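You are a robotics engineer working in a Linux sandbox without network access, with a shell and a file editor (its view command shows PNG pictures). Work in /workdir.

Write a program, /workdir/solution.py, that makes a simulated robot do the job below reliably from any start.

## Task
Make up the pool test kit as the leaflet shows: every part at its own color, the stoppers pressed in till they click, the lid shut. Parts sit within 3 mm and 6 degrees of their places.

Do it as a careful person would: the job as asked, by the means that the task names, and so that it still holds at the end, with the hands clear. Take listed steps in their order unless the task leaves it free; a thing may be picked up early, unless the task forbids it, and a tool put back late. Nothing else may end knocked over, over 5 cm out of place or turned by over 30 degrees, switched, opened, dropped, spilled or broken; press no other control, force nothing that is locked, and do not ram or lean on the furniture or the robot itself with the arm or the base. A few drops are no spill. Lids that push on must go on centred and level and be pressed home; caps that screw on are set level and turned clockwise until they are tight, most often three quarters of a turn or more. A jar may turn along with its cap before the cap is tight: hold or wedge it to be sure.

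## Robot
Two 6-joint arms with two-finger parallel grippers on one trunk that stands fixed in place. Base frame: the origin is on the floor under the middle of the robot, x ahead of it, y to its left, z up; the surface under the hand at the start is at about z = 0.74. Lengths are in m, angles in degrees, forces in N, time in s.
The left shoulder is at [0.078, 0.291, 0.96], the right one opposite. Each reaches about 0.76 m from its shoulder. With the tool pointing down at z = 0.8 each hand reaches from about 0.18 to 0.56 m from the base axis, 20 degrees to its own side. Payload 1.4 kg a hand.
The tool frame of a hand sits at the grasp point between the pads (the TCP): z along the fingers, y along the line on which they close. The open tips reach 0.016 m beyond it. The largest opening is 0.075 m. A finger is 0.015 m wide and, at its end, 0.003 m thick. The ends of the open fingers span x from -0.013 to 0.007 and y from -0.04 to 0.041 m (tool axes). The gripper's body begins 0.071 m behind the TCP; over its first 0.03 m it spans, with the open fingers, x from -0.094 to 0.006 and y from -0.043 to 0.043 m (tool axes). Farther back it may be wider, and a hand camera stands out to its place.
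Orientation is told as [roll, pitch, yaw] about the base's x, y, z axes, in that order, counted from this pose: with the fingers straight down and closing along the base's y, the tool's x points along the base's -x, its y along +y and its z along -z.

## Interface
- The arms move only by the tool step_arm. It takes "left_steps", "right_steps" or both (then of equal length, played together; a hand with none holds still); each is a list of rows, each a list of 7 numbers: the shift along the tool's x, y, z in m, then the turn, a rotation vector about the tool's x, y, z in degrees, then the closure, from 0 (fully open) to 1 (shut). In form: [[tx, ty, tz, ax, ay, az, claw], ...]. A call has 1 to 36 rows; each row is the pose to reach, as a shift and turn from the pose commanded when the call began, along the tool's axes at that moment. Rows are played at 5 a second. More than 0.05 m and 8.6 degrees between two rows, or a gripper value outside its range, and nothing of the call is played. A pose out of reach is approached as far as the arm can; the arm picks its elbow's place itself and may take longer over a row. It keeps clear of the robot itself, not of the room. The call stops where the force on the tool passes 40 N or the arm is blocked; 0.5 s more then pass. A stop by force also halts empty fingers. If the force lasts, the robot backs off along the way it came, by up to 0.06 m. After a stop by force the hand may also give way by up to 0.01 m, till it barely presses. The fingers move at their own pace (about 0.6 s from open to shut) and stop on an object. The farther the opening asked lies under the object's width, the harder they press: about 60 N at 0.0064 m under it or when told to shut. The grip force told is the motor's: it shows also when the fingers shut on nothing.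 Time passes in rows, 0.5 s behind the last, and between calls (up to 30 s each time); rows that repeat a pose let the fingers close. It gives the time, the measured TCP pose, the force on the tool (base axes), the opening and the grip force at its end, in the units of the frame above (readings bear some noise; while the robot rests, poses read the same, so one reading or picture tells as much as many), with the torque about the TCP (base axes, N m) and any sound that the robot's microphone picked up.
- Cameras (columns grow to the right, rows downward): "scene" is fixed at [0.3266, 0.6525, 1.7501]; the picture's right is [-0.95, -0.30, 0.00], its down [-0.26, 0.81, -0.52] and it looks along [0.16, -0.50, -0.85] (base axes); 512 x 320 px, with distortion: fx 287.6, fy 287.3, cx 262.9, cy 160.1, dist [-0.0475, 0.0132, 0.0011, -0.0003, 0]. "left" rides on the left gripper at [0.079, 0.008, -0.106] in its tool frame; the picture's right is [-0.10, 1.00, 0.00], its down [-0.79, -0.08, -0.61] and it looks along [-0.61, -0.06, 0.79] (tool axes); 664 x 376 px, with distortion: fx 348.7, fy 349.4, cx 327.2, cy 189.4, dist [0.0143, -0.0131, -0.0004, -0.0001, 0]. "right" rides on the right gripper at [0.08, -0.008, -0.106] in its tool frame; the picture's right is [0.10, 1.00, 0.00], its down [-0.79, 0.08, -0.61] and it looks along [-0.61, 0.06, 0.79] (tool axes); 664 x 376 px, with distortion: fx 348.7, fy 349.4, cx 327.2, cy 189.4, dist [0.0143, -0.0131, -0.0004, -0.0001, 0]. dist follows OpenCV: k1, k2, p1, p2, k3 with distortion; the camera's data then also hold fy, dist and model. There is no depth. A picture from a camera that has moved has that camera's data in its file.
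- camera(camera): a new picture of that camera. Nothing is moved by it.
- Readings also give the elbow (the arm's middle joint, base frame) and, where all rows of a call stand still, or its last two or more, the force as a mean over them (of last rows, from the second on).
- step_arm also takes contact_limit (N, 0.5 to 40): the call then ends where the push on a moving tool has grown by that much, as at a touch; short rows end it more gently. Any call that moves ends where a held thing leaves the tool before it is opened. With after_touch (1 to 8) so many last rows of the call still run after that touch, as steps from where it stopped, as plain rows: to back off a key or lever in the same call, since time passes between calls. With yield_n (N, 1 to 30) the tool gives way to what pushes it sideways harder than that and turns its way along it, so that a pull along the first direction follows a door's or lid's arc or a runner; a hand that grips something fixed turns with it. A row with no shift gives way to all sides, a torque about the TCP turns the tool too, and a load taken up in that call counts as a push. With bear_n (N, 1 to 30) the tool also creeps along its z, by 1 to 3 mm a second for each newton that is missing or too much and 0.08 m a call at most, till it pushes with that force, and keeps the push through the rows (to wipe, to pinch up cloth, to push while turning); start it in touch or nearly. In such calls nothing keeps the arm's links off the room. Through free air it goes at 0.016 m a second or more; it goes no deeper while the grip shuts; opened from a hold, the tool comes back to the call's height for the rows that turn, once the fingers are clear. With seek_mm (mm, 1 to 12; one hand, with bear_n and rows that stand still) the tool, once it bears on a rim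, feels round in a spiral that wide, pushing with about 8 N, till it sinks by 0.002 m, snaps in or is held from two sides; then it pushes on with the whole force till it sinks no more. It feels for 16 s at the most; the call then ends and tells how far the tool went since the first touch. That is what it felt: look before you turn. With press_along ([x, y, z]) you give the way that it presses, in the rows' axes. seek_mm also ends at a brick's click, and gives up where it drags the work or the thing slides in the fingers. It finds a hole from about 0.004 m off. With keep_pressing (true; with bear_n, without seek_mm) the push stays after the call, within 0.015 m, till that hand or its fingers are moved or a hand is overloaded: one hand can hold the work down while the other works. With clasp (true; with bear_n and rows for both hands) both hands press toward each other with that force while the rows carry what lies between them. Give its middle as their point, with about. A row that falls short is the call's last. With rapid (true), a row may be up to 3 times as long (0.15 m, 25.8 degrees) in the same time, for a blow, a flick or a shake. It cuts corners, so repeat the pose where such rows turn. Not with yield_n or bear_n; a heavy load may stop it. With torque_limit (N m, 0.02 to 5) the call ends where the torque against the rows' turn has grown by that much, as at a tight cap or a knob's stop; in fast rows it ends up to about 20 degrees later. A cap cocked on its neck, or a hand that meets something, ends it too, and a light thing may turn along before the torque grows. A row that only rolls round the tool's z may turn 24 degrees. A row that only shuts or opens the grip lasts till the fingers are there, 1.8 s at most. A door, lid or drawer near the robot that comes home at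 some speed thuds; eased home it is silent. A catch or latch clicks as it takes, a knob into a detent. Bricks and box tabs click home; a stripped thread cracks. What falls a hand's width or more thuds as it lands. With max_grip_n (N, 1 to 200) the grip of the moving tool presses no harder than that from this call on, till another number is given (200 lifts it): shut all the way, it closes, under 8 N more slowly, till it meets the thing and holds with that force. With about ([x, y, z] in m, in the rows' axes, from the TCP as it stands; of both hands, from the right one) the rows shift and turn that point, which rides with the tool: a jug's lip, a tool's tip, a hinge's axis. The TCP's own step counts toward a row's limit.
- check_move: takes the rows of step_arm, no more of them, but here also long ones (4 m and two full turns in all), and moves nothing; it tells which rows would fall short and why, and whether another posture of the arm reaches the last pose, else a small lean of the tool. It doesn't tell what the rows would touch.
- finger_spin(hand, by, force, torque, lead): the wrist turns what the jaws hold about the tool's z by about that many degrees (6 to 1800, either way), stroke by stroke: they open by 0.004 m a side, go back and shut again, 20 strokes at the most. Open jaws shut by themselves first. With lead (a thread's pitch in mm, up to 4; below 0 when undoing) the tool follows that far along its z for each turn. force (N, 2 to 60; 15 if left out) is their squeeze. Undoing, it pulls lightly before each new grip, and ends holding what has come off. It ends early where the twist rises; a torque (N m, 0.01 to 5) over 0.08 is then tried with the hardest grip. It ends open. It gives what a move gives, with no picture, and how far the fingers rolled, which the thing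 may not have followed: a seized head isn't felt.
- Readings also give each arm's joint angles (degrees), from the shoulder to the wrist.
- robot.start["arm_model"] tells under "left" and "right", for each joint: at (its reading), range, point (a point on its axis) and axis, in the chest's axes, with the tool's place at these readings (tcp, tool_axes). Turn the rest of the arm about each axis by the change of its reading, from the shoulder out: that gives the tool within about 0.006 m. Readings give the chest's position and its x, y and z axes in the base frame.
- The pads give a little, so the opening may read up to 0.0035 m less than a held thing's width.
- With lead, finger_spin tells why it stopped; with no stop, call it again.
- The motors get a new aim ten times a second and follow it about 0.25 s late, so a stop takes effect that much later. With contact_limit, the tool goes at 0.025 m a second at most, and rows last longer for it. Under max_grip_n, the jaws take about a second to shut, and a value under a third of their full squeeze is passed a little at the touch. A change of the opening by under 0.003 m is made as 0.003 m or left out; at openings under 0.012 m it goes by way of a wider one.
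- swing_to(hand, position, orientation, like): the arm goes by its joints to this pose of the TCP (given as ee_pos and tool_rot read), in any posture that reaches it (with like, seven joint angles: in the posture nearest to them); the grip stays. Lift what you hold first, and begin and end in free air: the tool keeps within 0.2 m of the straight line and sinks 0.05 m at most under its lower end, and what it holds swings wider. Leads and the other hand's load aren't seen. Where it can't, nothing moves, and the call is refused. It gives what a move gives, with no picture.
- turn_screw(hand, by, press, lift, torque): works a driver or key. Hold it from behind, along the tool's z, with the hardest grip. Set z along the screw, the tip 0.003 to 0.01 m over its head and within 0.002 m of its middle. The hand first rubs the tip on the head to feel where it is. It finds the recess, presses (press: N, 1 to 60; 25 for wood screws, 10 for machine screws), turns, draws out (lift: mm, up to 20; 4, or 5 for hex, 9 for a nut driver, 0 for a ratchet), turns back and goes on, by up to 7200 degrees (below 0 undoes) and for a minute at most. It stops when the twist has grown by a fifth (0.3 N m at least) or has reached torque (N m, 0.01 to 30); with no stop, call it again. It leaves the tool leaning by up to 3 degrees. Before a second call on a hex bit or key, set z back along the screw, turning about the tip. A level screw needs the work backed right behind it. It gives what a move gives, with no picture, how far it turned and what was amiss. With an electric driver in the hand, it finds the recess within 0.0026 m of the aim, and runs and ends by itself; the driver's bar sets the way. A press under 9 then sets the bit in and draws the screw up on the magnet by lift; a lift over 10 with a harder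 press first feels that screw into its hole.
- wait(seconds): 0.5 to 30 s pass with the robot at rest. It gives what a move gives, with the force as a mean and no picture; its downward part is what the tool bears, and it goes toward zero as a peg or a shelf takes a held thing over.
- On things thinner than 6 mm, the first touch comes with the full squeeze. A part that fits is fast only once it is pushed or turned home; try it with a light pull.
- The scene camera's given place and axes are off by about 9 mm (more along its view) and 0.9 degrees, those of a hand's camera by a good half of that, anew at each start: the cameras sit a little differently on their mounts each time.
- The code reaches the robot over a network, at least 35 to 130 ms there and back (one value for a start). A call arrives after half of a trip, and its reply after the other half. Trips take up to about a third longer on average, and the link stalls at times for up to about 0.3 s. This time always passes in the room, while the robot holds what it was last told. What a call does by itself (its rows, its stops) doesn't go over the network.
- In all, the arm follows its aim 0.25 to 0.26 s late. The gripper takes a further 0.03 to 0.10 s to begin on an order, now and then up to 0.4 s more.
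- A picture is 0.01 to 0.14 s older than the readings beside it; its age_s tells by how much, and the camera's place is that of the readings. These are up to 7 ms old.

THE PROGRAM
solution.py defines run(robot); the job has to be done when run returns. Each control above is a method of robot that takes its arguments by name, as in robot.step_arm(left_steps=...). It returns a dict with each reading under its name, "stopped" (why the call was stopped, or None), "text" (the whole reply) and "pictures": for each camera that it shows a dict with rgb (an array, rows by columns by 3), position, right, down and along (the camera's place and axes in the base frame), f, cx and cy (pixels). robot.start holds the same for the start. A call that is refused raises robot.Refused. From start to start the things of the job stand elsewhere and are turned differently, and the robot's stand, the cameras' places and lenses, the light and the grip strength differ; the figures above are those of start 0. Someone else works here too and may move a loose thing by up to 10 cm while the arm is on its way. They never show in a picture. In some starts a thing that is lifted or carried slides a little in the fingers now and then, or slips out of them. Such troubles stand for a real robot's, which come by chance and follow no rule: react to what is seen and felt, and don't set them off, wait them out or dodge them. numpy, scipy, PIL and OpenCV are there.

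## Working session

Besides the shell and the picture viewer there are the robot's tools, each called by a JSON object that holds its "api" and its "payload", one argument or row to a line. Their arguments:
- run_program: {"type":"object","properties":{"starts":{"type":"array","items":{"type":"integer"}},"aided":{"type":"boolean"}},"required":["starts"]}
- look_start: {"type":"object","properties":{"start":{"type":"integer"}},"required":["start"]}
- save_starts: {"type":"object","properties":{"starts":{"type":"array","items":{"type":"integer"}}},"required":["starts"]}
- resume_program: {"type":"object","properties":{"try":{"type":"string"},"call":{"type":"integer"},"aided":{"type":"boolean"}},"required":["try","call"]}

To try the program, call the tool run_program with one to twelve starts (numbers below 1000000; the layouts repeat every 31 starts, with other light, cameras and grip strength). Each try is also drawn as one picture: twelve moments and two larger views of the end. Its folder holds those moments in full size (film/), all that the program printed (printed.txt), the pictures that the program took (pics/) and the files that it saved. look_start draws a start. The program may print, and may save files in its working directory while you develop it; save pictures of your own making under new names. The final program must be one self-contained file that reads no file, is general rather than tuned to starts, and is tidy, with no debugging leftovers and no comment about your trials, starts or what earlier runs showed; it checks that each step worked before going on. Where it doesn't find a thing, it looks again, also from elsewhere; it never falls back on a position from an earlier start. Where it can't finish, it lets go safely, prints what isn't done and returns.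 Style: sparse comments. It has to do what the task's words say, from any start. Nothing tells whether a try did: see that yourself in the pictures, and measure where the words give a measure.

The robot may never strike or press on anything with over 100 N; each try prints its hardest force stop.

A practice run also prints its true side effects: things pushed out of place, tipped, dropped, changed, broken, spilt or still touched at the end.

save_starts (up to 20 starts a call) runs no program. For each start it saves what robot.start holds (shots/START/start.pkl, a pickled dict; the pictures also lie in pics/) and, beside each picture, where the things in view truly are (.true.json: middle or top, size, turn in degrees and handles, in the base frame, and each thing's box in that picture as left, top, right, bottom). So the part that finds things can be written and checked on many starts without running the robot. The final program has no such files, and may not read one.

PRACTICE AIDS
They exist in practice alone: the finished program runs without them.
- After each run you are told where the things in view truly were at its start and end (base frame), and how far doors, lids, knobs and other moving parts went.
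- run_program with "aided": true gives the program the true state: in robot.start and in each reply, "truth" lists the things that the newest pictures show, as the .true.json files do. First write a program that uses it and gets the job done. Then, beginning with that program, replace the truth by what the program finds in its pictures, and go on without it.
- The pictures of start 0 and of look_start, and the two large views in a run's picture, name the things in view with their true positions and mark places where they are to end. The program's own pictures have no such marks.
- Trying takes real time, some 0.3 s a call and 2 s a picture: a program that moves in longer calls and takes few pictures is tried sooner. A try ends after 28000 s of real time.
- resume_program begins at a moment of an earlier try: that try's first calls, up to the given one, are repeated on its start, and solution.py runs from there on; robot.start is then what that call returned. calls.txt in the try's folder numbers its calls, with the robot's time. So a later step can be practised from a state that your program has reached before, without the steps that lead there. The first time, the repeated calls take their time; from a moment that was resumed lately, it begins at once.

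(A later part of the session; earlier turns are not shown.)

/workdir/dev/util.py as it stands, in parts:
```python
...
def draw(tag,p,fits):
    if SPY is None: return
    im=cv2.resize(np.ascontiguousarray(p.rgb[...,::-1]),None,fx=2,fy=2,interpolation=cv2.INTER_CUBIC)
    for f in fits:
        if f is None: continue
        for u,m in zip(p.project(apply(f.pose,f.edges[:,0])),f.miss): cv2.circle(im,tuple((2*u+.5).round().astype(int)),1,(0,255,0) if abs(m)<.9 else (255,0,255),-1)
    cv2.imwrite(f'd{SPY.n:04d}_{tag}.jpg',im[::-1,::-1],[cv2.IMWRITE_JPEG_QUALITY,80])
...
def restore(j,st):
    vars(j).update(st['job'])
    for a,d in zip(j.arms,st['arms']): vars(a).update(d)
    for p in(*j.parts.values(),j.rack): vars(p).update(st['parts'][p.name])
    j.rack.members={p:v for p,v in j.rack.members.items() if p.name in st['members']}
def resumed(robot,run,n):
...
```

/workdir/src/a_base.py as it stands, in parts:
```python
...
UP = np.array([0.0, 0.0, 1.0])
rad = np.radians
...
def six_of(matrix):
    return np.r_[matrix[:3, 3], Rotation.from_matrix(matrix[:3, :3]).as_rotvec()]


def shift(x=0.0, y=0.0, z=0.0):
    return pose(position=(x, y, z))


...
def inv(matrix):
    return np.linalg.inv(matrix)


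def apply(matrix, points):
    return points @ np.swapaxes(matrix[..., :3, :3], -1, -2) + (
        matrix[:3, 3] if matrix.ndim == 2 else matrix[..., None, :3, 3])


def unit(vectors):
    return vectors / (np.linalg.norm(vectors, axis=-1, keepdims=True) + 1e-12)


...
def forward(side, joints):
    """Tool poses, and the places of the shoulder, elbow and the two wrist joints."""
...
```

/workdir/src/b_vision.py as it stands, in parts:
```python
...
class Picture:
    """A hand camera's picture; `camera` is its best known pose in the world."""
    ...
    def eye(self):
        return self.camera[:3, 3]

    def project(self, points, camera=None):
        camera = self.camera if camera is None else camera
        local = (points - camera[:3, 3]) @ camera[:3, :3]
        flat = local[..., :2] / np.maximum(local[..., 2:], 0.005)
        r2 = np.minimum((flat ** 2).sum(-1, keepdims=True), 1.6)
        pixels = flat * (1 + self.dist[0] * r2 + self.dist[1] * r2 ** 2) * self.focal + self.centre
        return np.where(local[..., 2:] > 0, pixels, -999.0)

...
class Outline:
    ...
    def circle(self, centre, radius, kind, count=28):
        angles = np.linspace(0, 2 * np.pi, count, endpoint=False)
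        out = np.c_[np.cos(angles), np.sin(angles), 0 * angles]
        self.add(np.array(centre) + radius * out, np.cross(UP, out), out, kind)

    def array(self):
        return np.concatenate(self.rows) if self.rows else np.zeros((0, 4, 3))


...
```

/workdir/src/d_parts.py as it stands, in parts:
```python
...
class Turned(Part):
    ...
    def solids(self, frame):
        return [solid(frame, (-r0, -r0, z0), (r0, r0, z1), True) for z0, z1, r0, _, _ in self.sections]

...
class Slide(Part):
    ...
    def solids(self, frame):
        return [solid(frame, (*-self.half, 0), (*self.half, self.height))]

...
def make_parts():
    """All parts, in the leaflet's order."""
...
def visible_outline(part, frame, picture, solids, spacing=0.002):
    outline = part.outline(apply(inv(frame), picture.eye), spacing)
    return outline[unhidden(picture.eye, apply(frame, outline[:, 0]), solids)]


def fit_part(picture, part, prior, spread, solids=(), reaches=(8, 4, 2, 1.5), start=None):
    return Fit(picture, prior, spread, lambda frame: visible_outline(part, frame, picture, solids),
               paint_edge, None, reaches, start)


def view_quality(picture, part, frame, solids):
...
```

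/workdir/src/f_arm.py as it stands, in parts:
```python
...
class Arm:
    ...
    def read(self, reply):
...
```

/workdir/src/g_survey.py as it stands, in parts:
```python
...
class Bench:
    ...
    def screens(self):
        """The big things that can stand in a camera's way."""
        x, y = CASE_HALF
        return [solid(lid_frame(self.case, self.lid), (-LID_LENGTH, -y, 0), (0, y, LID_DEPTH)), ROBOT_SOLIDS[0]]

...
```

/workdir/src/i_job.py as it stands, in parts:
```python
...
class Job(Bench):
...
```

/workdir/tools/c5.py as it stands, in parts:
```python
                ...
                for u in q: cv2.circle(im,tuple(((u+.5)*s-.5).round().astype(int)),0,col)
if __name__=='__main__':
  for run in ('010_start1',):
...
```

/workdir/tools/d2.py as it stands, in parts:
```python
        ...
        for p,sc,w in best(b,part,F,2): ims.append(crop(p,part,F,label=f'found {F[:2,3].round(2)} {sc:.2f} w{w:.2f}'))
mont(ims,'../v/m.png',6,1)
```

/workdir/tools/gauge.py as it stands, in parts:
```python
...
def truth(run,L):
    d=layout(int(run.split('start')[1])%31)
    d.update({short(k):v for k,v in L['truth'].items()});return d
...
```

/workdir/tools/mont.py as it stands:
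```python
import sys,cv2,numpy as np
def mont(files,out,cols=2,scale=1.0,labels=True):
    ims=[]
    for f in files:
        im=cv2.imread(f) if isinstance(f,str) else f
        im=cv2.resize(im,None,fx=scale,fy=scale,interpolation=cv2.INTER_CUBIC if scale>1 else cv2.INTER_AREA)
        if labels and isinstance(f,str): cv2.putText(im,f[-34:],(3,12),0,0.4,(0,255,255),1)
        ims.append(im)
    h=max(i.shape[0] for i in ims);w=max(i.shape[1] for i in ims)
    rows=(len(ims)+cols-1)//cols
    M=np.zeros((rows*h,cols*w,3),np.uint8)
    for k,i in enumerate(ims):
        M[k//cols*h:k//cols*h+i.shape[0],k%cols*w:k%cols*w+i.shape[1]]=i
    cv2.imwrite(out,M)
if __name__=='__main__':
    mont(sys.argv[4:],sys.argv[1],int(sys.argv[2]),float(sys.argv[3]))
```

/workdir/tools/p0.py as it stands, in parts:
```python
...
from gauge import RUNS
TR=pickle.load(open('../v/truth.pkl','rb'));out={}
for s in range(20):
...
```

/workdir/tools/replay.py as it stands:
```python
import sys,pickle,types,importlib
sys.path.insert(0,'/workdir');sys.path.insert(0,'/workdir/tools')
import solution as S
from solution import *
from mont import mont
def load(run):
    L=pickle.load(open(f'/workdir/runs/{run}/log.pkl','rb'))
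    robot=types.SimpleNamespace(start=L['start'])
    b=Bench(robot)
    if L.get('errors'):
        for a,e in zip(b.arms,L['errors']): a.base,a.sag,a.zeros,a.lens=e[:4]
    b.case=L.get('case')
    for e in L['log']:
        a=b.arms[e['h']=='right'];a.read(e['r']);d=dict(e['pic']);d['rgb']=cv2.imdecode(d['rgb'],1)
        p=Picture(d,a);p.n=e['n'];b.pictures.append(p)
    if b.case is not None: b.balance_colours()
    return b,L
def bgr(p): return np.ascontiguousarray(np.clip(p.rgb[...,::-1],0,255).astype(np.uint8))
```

{"api": "resume_program", "payload": {
  "try": "011_start0",
  "call": 111,
  "aided": true
}}

```text
start 0: the program ran to its end; ended at 252 s after 26 calls; force stops 0; side effects: tk yellow is still touched; picture: runs/015_start0/film.png
truly, at the start (base frame, m): green reagent bottle middle [0.336, 0.347, 0.782], turned 141.0 degrees; red reagent bottle middle [0.437, 0.454, 0.782], turned -66.0 degrees; purple reagent bottle middle [0.326, 0.143, 0.782], turned 30.0 degrees; yellow reagent bottle middle [0.492, 0.375, 0.782], turned 167.0 degrees; black reagent bottle middle [0.593, 0.447, 0.782], turned -20.0 degrees; blue reagent bottle middle [0.448, 0.316, 0.782], turned 129.0 degrees; pink reagent bottle middle [0.429, 0.523, 0.782], turned 13.0 degrees; orange reagent bottle middle [0.607, 0.551, 0.782], turned -2.0 degrees; large brown reagent bottle middle [0.438, -0.341, 0.788], turned 107.0 degrees; large white reagent bottle middle [0.675, -0.304, 0.788], turned -121.0 degrees; twin comparator block middle [0.691, -0.116, 0.78], turned -106.0 degrees; red color slide middle [0.505, -0.119, 0.79], turned -114.0 degrees; yellow color slide middle [0.526, -0.074, 0.79], turned -114.0 degrees; sample tube middle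 [0.343, -0.269, 0.778], turned 119.0 degrees; stirrer middle [0.486, -0.166, 0.792], turned -114.0 degrees; red stopper middle [0.389, -0.051, 0.751], turned 92.0 degrees
truly, at the end (base frame, m): green reagent bottle middle [0.336, 0.347, 0.782], turned 141.0 degrees; red reagent bottle middle [0.437, 0.454, 0.782], turned -66.0 degrees; purple reagent bottle middle [0.326, 0.143, 0.782], turned 30.0 degrees; yellow reagent bottle middle [0.547, 0.103, 0.795], turned 136.0 degrees; black reagent bottle middle [0.593, 0.447, 0.782], turned -20.0 degrees; blue reagent bottle middle [0.448, 0.316, 0.782], turned 129.0 degrees; pink reagent bottle middle [0.429, 0.523, 0.782], turned 13.0 degrees; orange reagent bottle middle [0.607, 0.551, 0.782], turned -2.0 degrees; large brown reagent bottle middle [0.438, -0.341, 0.788], turned 107.0 degrees; large white reagent bottle middle [0.675, -0.304, 0.788], turned -121.0 degrees; twin comparator block middle [0.691, -0.116, 0.78], turned -106.0 degrees; red color slide middle [0.505, -0.119, 0.79], turned -114.0 degrees; yellow color slide middle [0.526, -0.074, 0.79], turned -114.0 degrees; sample tube middle [0.343, -0.269, 0.778], turned 119.0 degrees; stirrer middle [0.486, -0.166, 0.792], turned -114.0 degrees; yellow stopper middle [0.405, -0.178, 0.751], turned 54.0 degrees
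[112] down26 [  0.59   0.73 -22.06] [-1.9  0.8  1.5] 1.8 {}
[113] down4 [  0.03   0.03 -23.63] [1.6 0.3 3. ] 1.0 {}
[114] down4 [ -0.01  -0.71 -23.76] [ 0.9 -0.7  3. ] 0.9 {}
[115] down4 [  0.38  -0.85 -23.45] [ 8.8 -2.9  3.6] 1.0 {}
[116] down4 [  0.25  -0.74 -24.16] [0.1 0.1 5.3] 0.9 {}
[117] up16 [  0.22   0.09 -23.41] [0.4 0.  1. ] 1.2 {}
[118] up10 [  0.32   0.86 -20.53] [-5.7  2.5 -0.2] 1.1 {}
[119] bear5 [  0.36   0.11 -22.16] [ 4.1 -1.7  0.5] 1.1 {}
[120] zero [  0.41   0.74 -22.84] [-0.1 -0.4 -0.4] 1.0 {}
[121] up10 [  0.2    0.23 -18.89] [ 6.2 -2.7 -1.8] 1.0 {}
[122] up10 [  0.15  -0.   -11.92] [ 0.  -0.4 -1. ] 0.9 {}
[123] up10 [-0.41  0.29 -2.03] [ 0.1  0.  -1.2] 1.0 {}
[124] limit [ 0.29  0.26 -3.09] [-0.4  0.6 -0.9] 0.9 {'stopped': "stopped in row 1 (left hand): the force on the tool changed by as much as was asked; the commanded pose now lies on the row's line, as far along as the tool got", 'in row 1 (left hand)': "the force on the tool changed by as much as was asked; the commanded pose now lies on the row's line, as far along as the tool got"}
[125] zero [ 0.29  0.26 -3.09] [-0.2  1.1 -1. ] 1.0 {}
[126] up10 [-2.5   1.4   2.28] [ 3.9 -2.1 -1. ] 1.0 {}
[127] up10 [-2.62  2.17 11.79] [ 0.4 -0.1 -1.3] 0.9 {}
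[128] up10 [-1.99  1.75 22.63] [-0.9 -0.6 -1.3] 1.0 {}
[129] back [ 0.23  2.03 10.74] [-1.4  0.6 -0.4] 1.1 {}
[130] limit [-0.03  2.15  7.95] [-2.7  0.7 -1.2] 1.0 {'stopped': "stopped in row 2 (left hand): the force on the tool changed by as much as was asked; the commanded pose now lies on the row's line, as far along as the tool got", 'in row 2 (left hand)': "the force on the tool changed by as much as was asked; the commanded pose now lies on the row's line, as far along as the tool got"}
[131] zero [ 1.49  1.55 10.91] [-4.   1.6 -0.6] 1.0 {}
[132] seek [  0.5   -1.73 -24.25] [0.4 0.8 8.4] 19.8 {'ince the first touch': [0.0002, -0.0013, -0.0001]}
[133] zero [  0.26  -1.63 -24.53] [1.2 0.  8.6] 1.0 {}
[134] up10 [ -0.02  -2.15 -23.98] [ 3.3 -0.2  4.4] 0.9 {}
[135] up10 [  0.15  -1.54 -23.1 ] [10.3 -4.   0. ] 1.0 {}
[136] up10 [ -0.18  -1.53 -21.61] [-1.1  2.2 -0.4] 0.9 {}
[137] up10 [ -0.3   -2.08 -15.12] [ 0.4 -0.1 -2.1] 1.0 {}
```

```bash
cd /workdir
cd tools && cat > pr.py <<'EOF'
from replay import *
# rectified side silhouettes of standing parts: plane through the axis facing the camera
def side(p,F,h,w=.024,s=7000):
    e=apply(inv(F),p.eye);b=np.arctan2(e[1],e[0]);t=np.array([-np.sin(b),np.cos(b),0])
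    u=np.arange(-w,w,1/s);z=np.arange(h+.012,-.014,-1/s)
    P=u[None,:,None]*t+z[:,None,None]*UP
    im=cv2.remap(bgr(p),p.project(apply(F,P.reshape(-1,3))).reshape(len(z),len(u),2).astype(np.float32),None,cv2.INTER_CUBIC)
    def px(Q):
        Q=apply(inv(F),Q);n=np.array([np.cos(b),np.sin(b),0]);k=(e@n)/((e-Q)@n);X=e+(Q-e)*k[:,None]
        return np.c_[(X@t+w)*s,(h+.012-X[:,2])*s]
    return im,px
if __name__=='__main__':
  TR=pickle.load(open('../v/truth.pkl','rb'));out=[];C={n:[] for n in sys.argv[1:]}
  for run in TR:
    b,L=load(run);P=make_parts()
    for n in C:
        if n not in TR[run]: continue
        F=TR[run][n]@shift(z=P[n].foot);sc=b.screens()+[x for m in TR[run] if m in P and m!=n for x in P[m].solids(TR[run][m])]
        for p in b.pictures:
            if view_quality(p,P[n],F,sc)>.9:
                d=p.eye-F[:3,3]-P[n].height/2*UP;C[n].append((np.linalg.norm(d)*(1+unit(d)[2]**2),p,F,P[n]))
        C[n]=sorted(C[n],key=lambda c:c[0])[:3]
  for n in C:
    for d,p,F,part in C[n]:
        f=fit_part(p,part,F,np.r_[.005,.005,.002,.01,.01,.001],[],(16,8,4,2,1.5))
        im,px=side(p,f.pose,part.height)
        for u in px(apply(f.pose,visible_outline(part,f.pose,p,[])[:,0])): cv2.circle(im,tuple(u.round().astype(int)),1,(255,0,255),-1)
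        cv2.putText(im,f'{d:.2f} {f.share:.2f}',(2,12),0,.45,(0,0,0));out.append(im)
  mont(out,'../v/m.png',6)
EOF
python3 pr.py green brown
```

```text
Traceback (most recent call last):
  File "/workdir/tools/pr.py", line 29, in <module>
    mont(out,'../v/m.png',6)
    ~~~~^^^^^^^^^^^^^^^^^^^^
  File "/workdir/tools/mont.py", line 9, in mont
    h=max(i.shape[0] for i in ims);w=max(i.shape[1] for i in ims)
ValueError: max() iterable argument is empty
```

View /workdir/v/m.png

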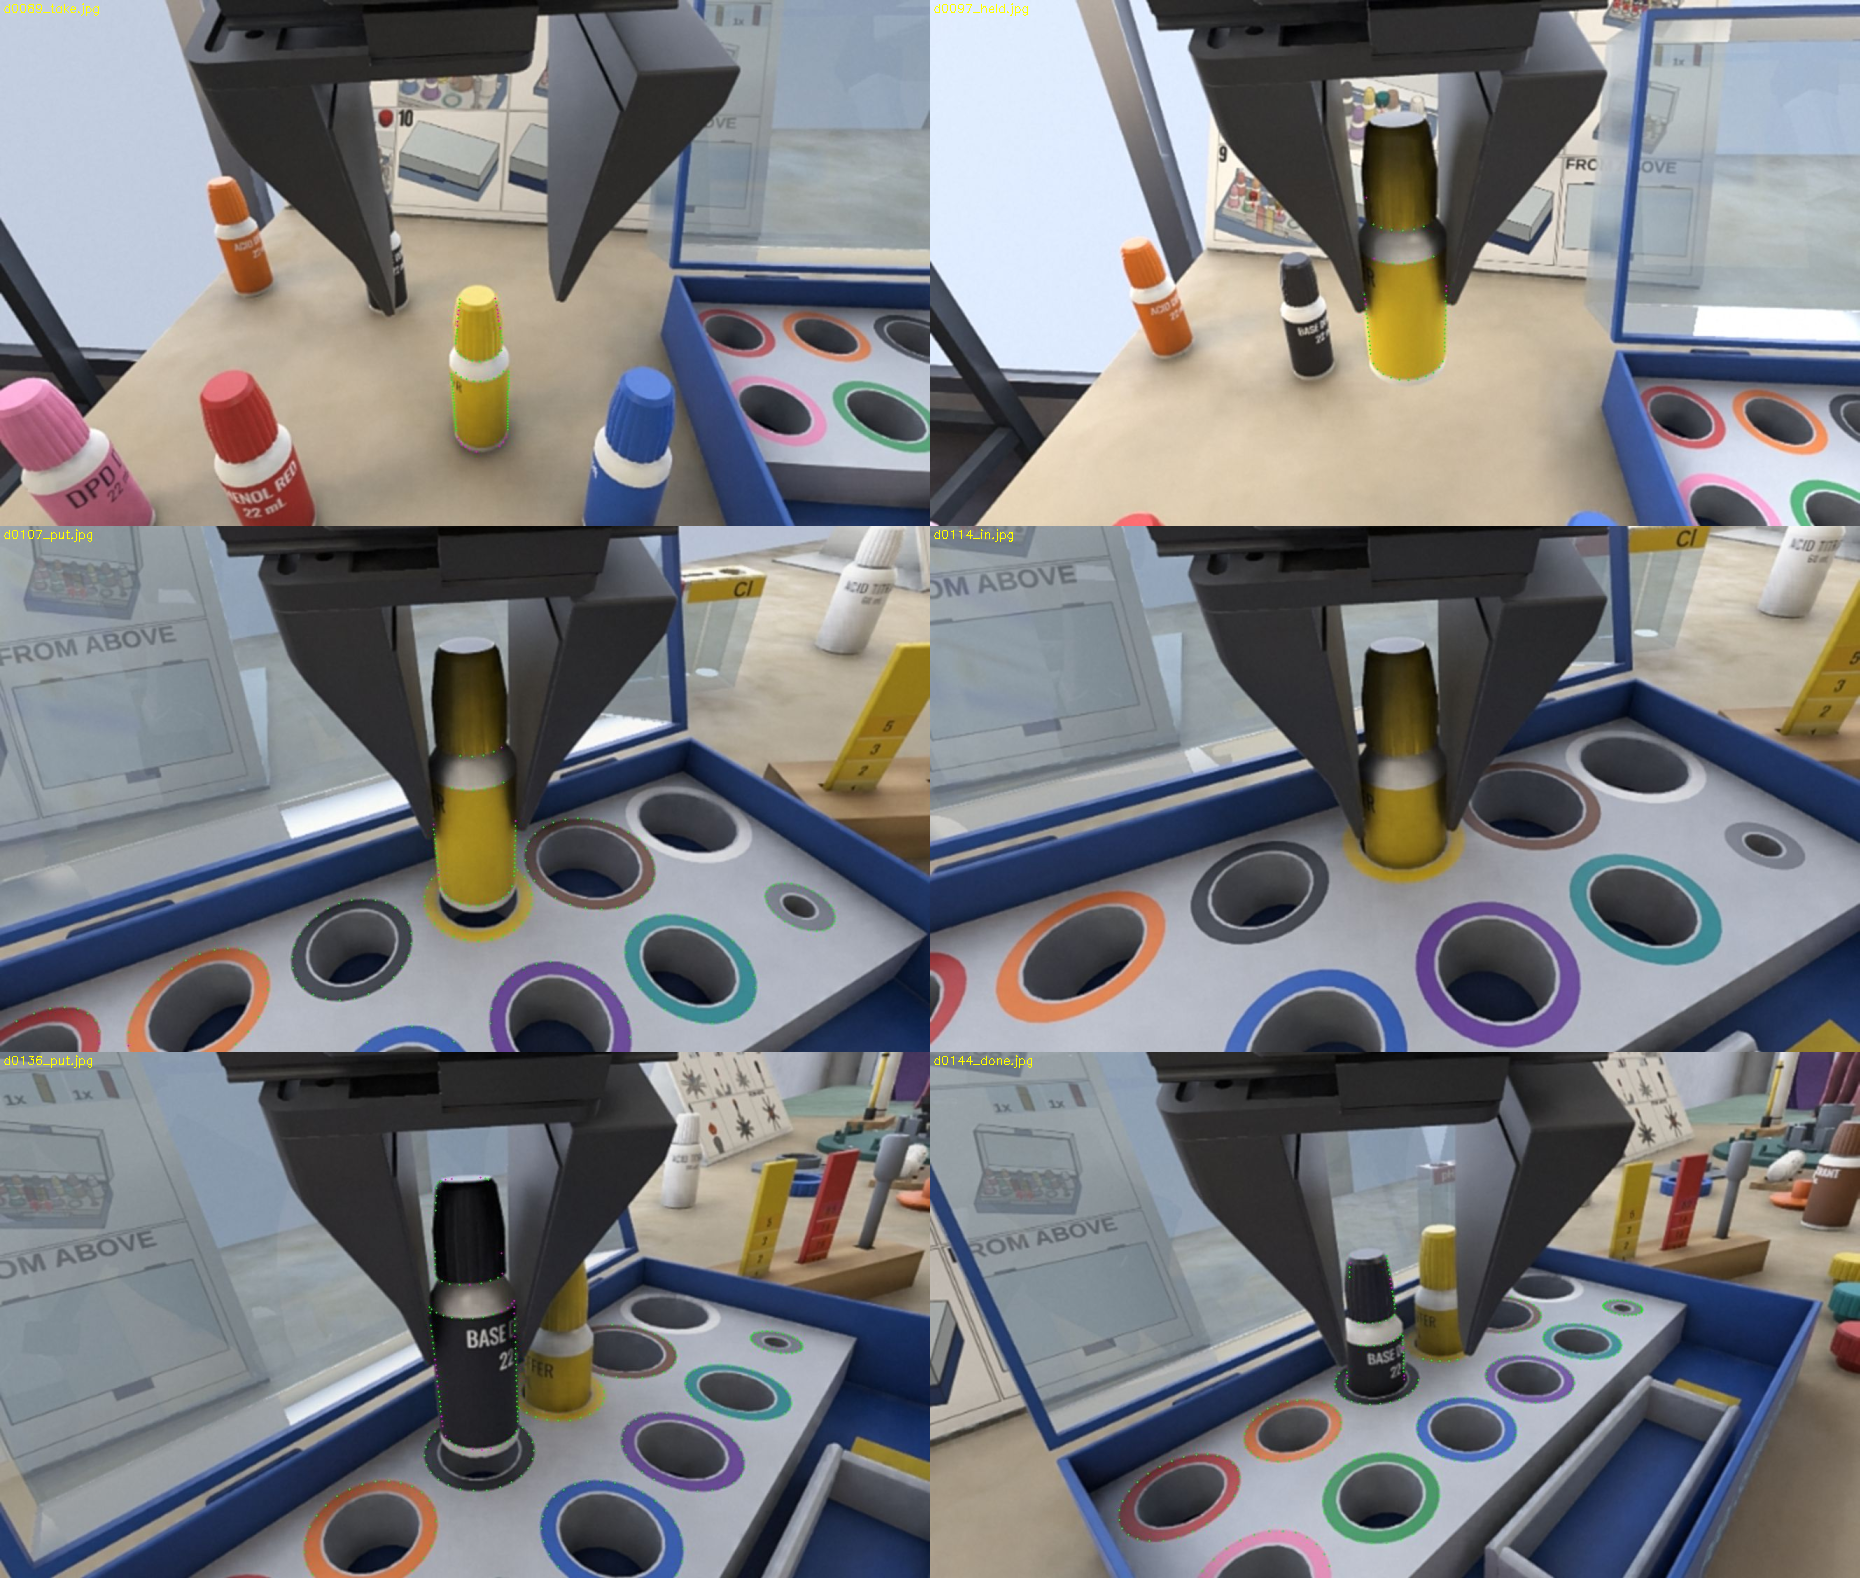

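```bash
cd /workdir/tools && cat >> replay.py <<'EOF'
def job(run,n=None):
    """Job as at the last mark <= n, and the run's pictures by call number."""
    L=pickle.load(open(f'/workdir/runs/{run}/log.pkl','rb'))
    j=Job(types.SimpleNamespace(start=L['start']));ms=sorted(L['marks'])
    restore(j,pickle.loads(L['marks'][max([m for m in ms if m<=(n or 0)] or ms[:1])]));pics={}
    for e in L['log']:
        a=j.arms[e['h']=='right'];a.read(e['r']);d=dict(e['pic']);d['rgb']=cv2.imdecode(d['rgb'],1)
        pics[e['n']]=Picture(d,a);pics[e['n']].truth=e.get('truth')
    return j,pics,L
EOF
cat > pr.py <<'EOF'
from replay import *
def side(p,F,h,w=.022,s=6500):
    e=apply(inv(F),p.eye);b=np.arctan2(e[1],e[0]);t=np.array([-np.sin(b),np.cos(b),0])
    u=np.arange(-w,w,1/s);z=np.arange(h+.012,-.016,-1/s)
    P=u[None,:,None]*t+z[:,None,None]*UP
    im=cv2.remap(bgr(p),p.project(apply(F,P.reshape(-1,3))).reshape(len(z),len(u),2).astype(np.float32),None,cv2.INTER_CUBIC)
    im=(255*(im/255)**.7).astype(np.uint8)
    def px(Q):
        Q=apply(inv(F),Q);n=np.array([np.cos(b),np.sin(b),0]);k=(e@n)/((e-Q)@n);X=e+(Q-e)*k[:,None]
        return np.c_[(X@t+w)*s,(h+.012-X[:,2])*s]
    return im,px
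def panel(p,part,F,label='',**kw):
    im,px=side(p,F,part.height,**kw)
    for u in px(apply(F,visible_outline(part,F,p,[])[:,0])): cv2.circle(im,tuple(u.round().astype(int)),1,(255,0,255),-1)
    cv2.putText(im,label,(2,12),0,.45,(0,0,0));return im
if __name__=='__main__':
    j,pics,L=job(sys.argv[1]);out=[]
    for s in sys.argv[2:]:
        n,name=s.split(':');p=pics[int(n)];part=j.parts[name]
        f=fit_part(p,part,part.pose,np.r_[.005,.005,.001,.005,.005,.001],[],(16,8,4,2,1.5))
        out.append(panel(p,part,f.pose,f'{s} {f.share:.2f}'));print(six_of(inv(part.pose)@f.pose)*1e3)
    mont(out,'../v/m.png',6)
EOF
rm ../v/m.png; python3 pr.py 011_start0 89:yellow 89:blue 89:red 97:orange 121:black && python3 -c "
from replay import *
j,p,L=job('011_start0');print([t for t in p[107].truth if 'yellow r' in t['name'] or 'case' in t['name'] or 'lid' in t['name']])"
```

```text
[ 0.78 -0.18 -0.45 -1.5  -1.72 -0.  ]
[ 0.39 -0.31  1.32 -0.45  1.14  0.  ]
[ 0.19 -2.73  1.34  0.53  1.37  0.  ]
[-0.18 -0.55  0.21 -0.35 -1.02 -0.  ]
[-1.1  -0.21  0.08  0.42 -0.13 -0.  ]
[{'name': 'yellow reagent bottle', 'centre': [0.545, 0.105, 0.817], 'size': [0.026, 0.026, 0.085], 'yaw': 136.0, 'tilt': 4, 'foot_top_z': [0.773, 0.86]}, {'name': 'red color slide', 'centre': [0.505, -0.119, 0.79], 'size': [0.022, 0.004, 0.088], 'yaw': -114.0, 'tilt': 3, 'foot_top_z': [0.746, 0.834]}, {'name': 'yellow color slide', 'centre': [0.526, -0.074, 0.79], 'size': [0.022, 0.004, 0.088], 'yaw': -114.0, 'tilt': 3, 'foot_top_z': [0.746, 0.834]}]
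```

View /workdir/v/m.png

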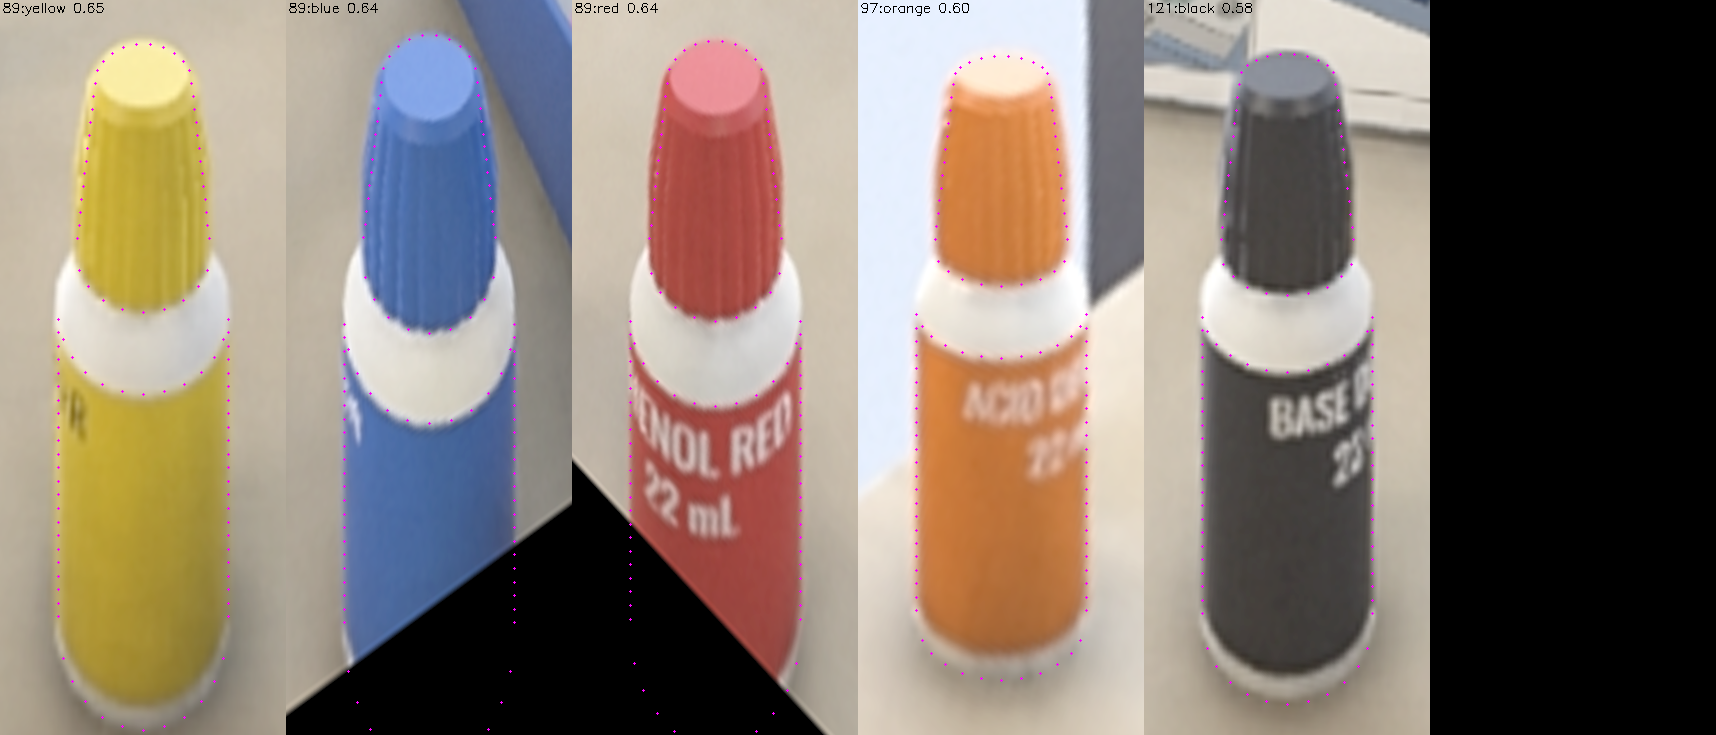

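```bash
cd /workdir/tools && cat > m2.py <<'EOF'
from replay import *
np.set_printoptions(precision=2,suppress=True,linewidth=200)
def jac(side,q):
    T=forward(side,q+np.r_[np.zeros((1,6)),np.eye(6)*1e-5])[0]
    return np.array([np.r_[t[:3,3]-T[0,:3,3],Rotation.from_matrix(t[:3,:3]@T[0,:3,:3].T).as_rotvec()] for t in T[1:]]).T/1e-5
o=pickle.load(open('../runs/014_start0/rec.pkl','rb'))
for (k,rec),q0 in zip(o.items(),rad([[-16.39,4.53,6.23,54.24,0,0],[-18.06,36.9,-38.13,66.23,0,0]])):
    E=np.array([rad(m-c) for _,c,m,f,t in rec]);T=np.array([jac(1,q0+rad(m)).T@np.r_[f,t] for _,c,m,f,t in rec])
    print(k,'corr',np.array([np.corrcoef(E[:,i],T[:,i])[0,1] for i in range(6)]),'slope',np.array([np.polyfit(E[:,i],T[:,i],1)[0] for i in range(6)]),'sd',T.std(0))
# loaded data
L=pickle.load(open('../runs/015_start0/log.pkl','rb')) if 0 else None
L=pickle.load(open('../runs/011_start0/log.pkl','rb'));a=Arm(types.SimpleNamespace(start=L['start']),'left')
for n,k,kw,r in L['moves']:
    if n in(111,112,113,115,116,137,138,139,141,142):
        a.read(r);print(n,np.degrees(a.joints),a.force,jac(1,a.joints).T@np.r_[a.force,r['left_torque']])
EOF
python3 m2.py
```

```text
near corr [ 0.12  0.14 -0.07  0.19  0.29  0.19] slope [  6.95  10.87 -10.33  19.53   9.43   2.58] sd [0.2  0.31 0.64 0.4  0.1  0.04]
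far corr [ 0.16 -0.41  0.18 -0.21  0.2   0.46] slope [ 17.34 -44.43  29.89 -43.41   8.11  10.21] sd [0.3  0.66 1.29 1.14 0.11 0.05]
111 [-22.19  59.87 -38.05  52.88   0.68  -2.34] [-0.9 -0.6  0.4] [-0.42 -0.09  0.08  0.16 -0.12 -0.07]
112 [-22.27  61.01 -34.4   47.6    0.71  -2.57] [-0.8  0.8 10.2] [ 0.17 -4.91 -2.42  0.03  0.04  0.07]
113 [-22.27  61.01 -34.4   47.6    0.71  -2.52] [-0.5  0.9 10.5] [ 0.32 -5.08 -2.55 -0.02  0.07  0.03]
115 [-22.22  60.84 -34.54  48.11   0.74  -2.47] [ 1.  -0.3  0.4] [ 0.08 -0.37 -0.42 -0.26  0.06 -0.02]
116 [-22.21  51.12 -25.77  49.4    0.68  -2.47] [ 2.3 -1.1 -0.3] [-0.08 -0.21 -0.69 -0.64 -0.03 -0.  ]
137 [-15.31  43.88  -7.97  29.56 -10.03  22.36] [ 6.3 -3.  -1. ] [-0.43 -0.38 -1.87 -1.45 -0.1  -0.02]
138 [-14.92  44.11   1.34  14.63 -11.68  22.39] [-2.9 -0.5 12.4] [-0.54 -5.38 -2.6  -0.29 -0.41 -0.25]
139 [-15.03  44.08   1.31  14.61 -11.58  22.38] [-2.1  0.3 10.7] [-0.09 -4.64 -2.28 -0.26 -0.24 -0.16]
141 [-15.09  44.31   1.92  14.3  -11.32  22.49] [-3.6  1.4  9. ] [ 0.16 -3.61 -1.22  0.17 -0.2  -0.12]
142 [-12.96  32.32   8.88  24.69 -11.61  24.62] [ 3.  -0.2 -1. ] [ 0.28  0.01 -0.8  -0.67  0.1   0.06]
```

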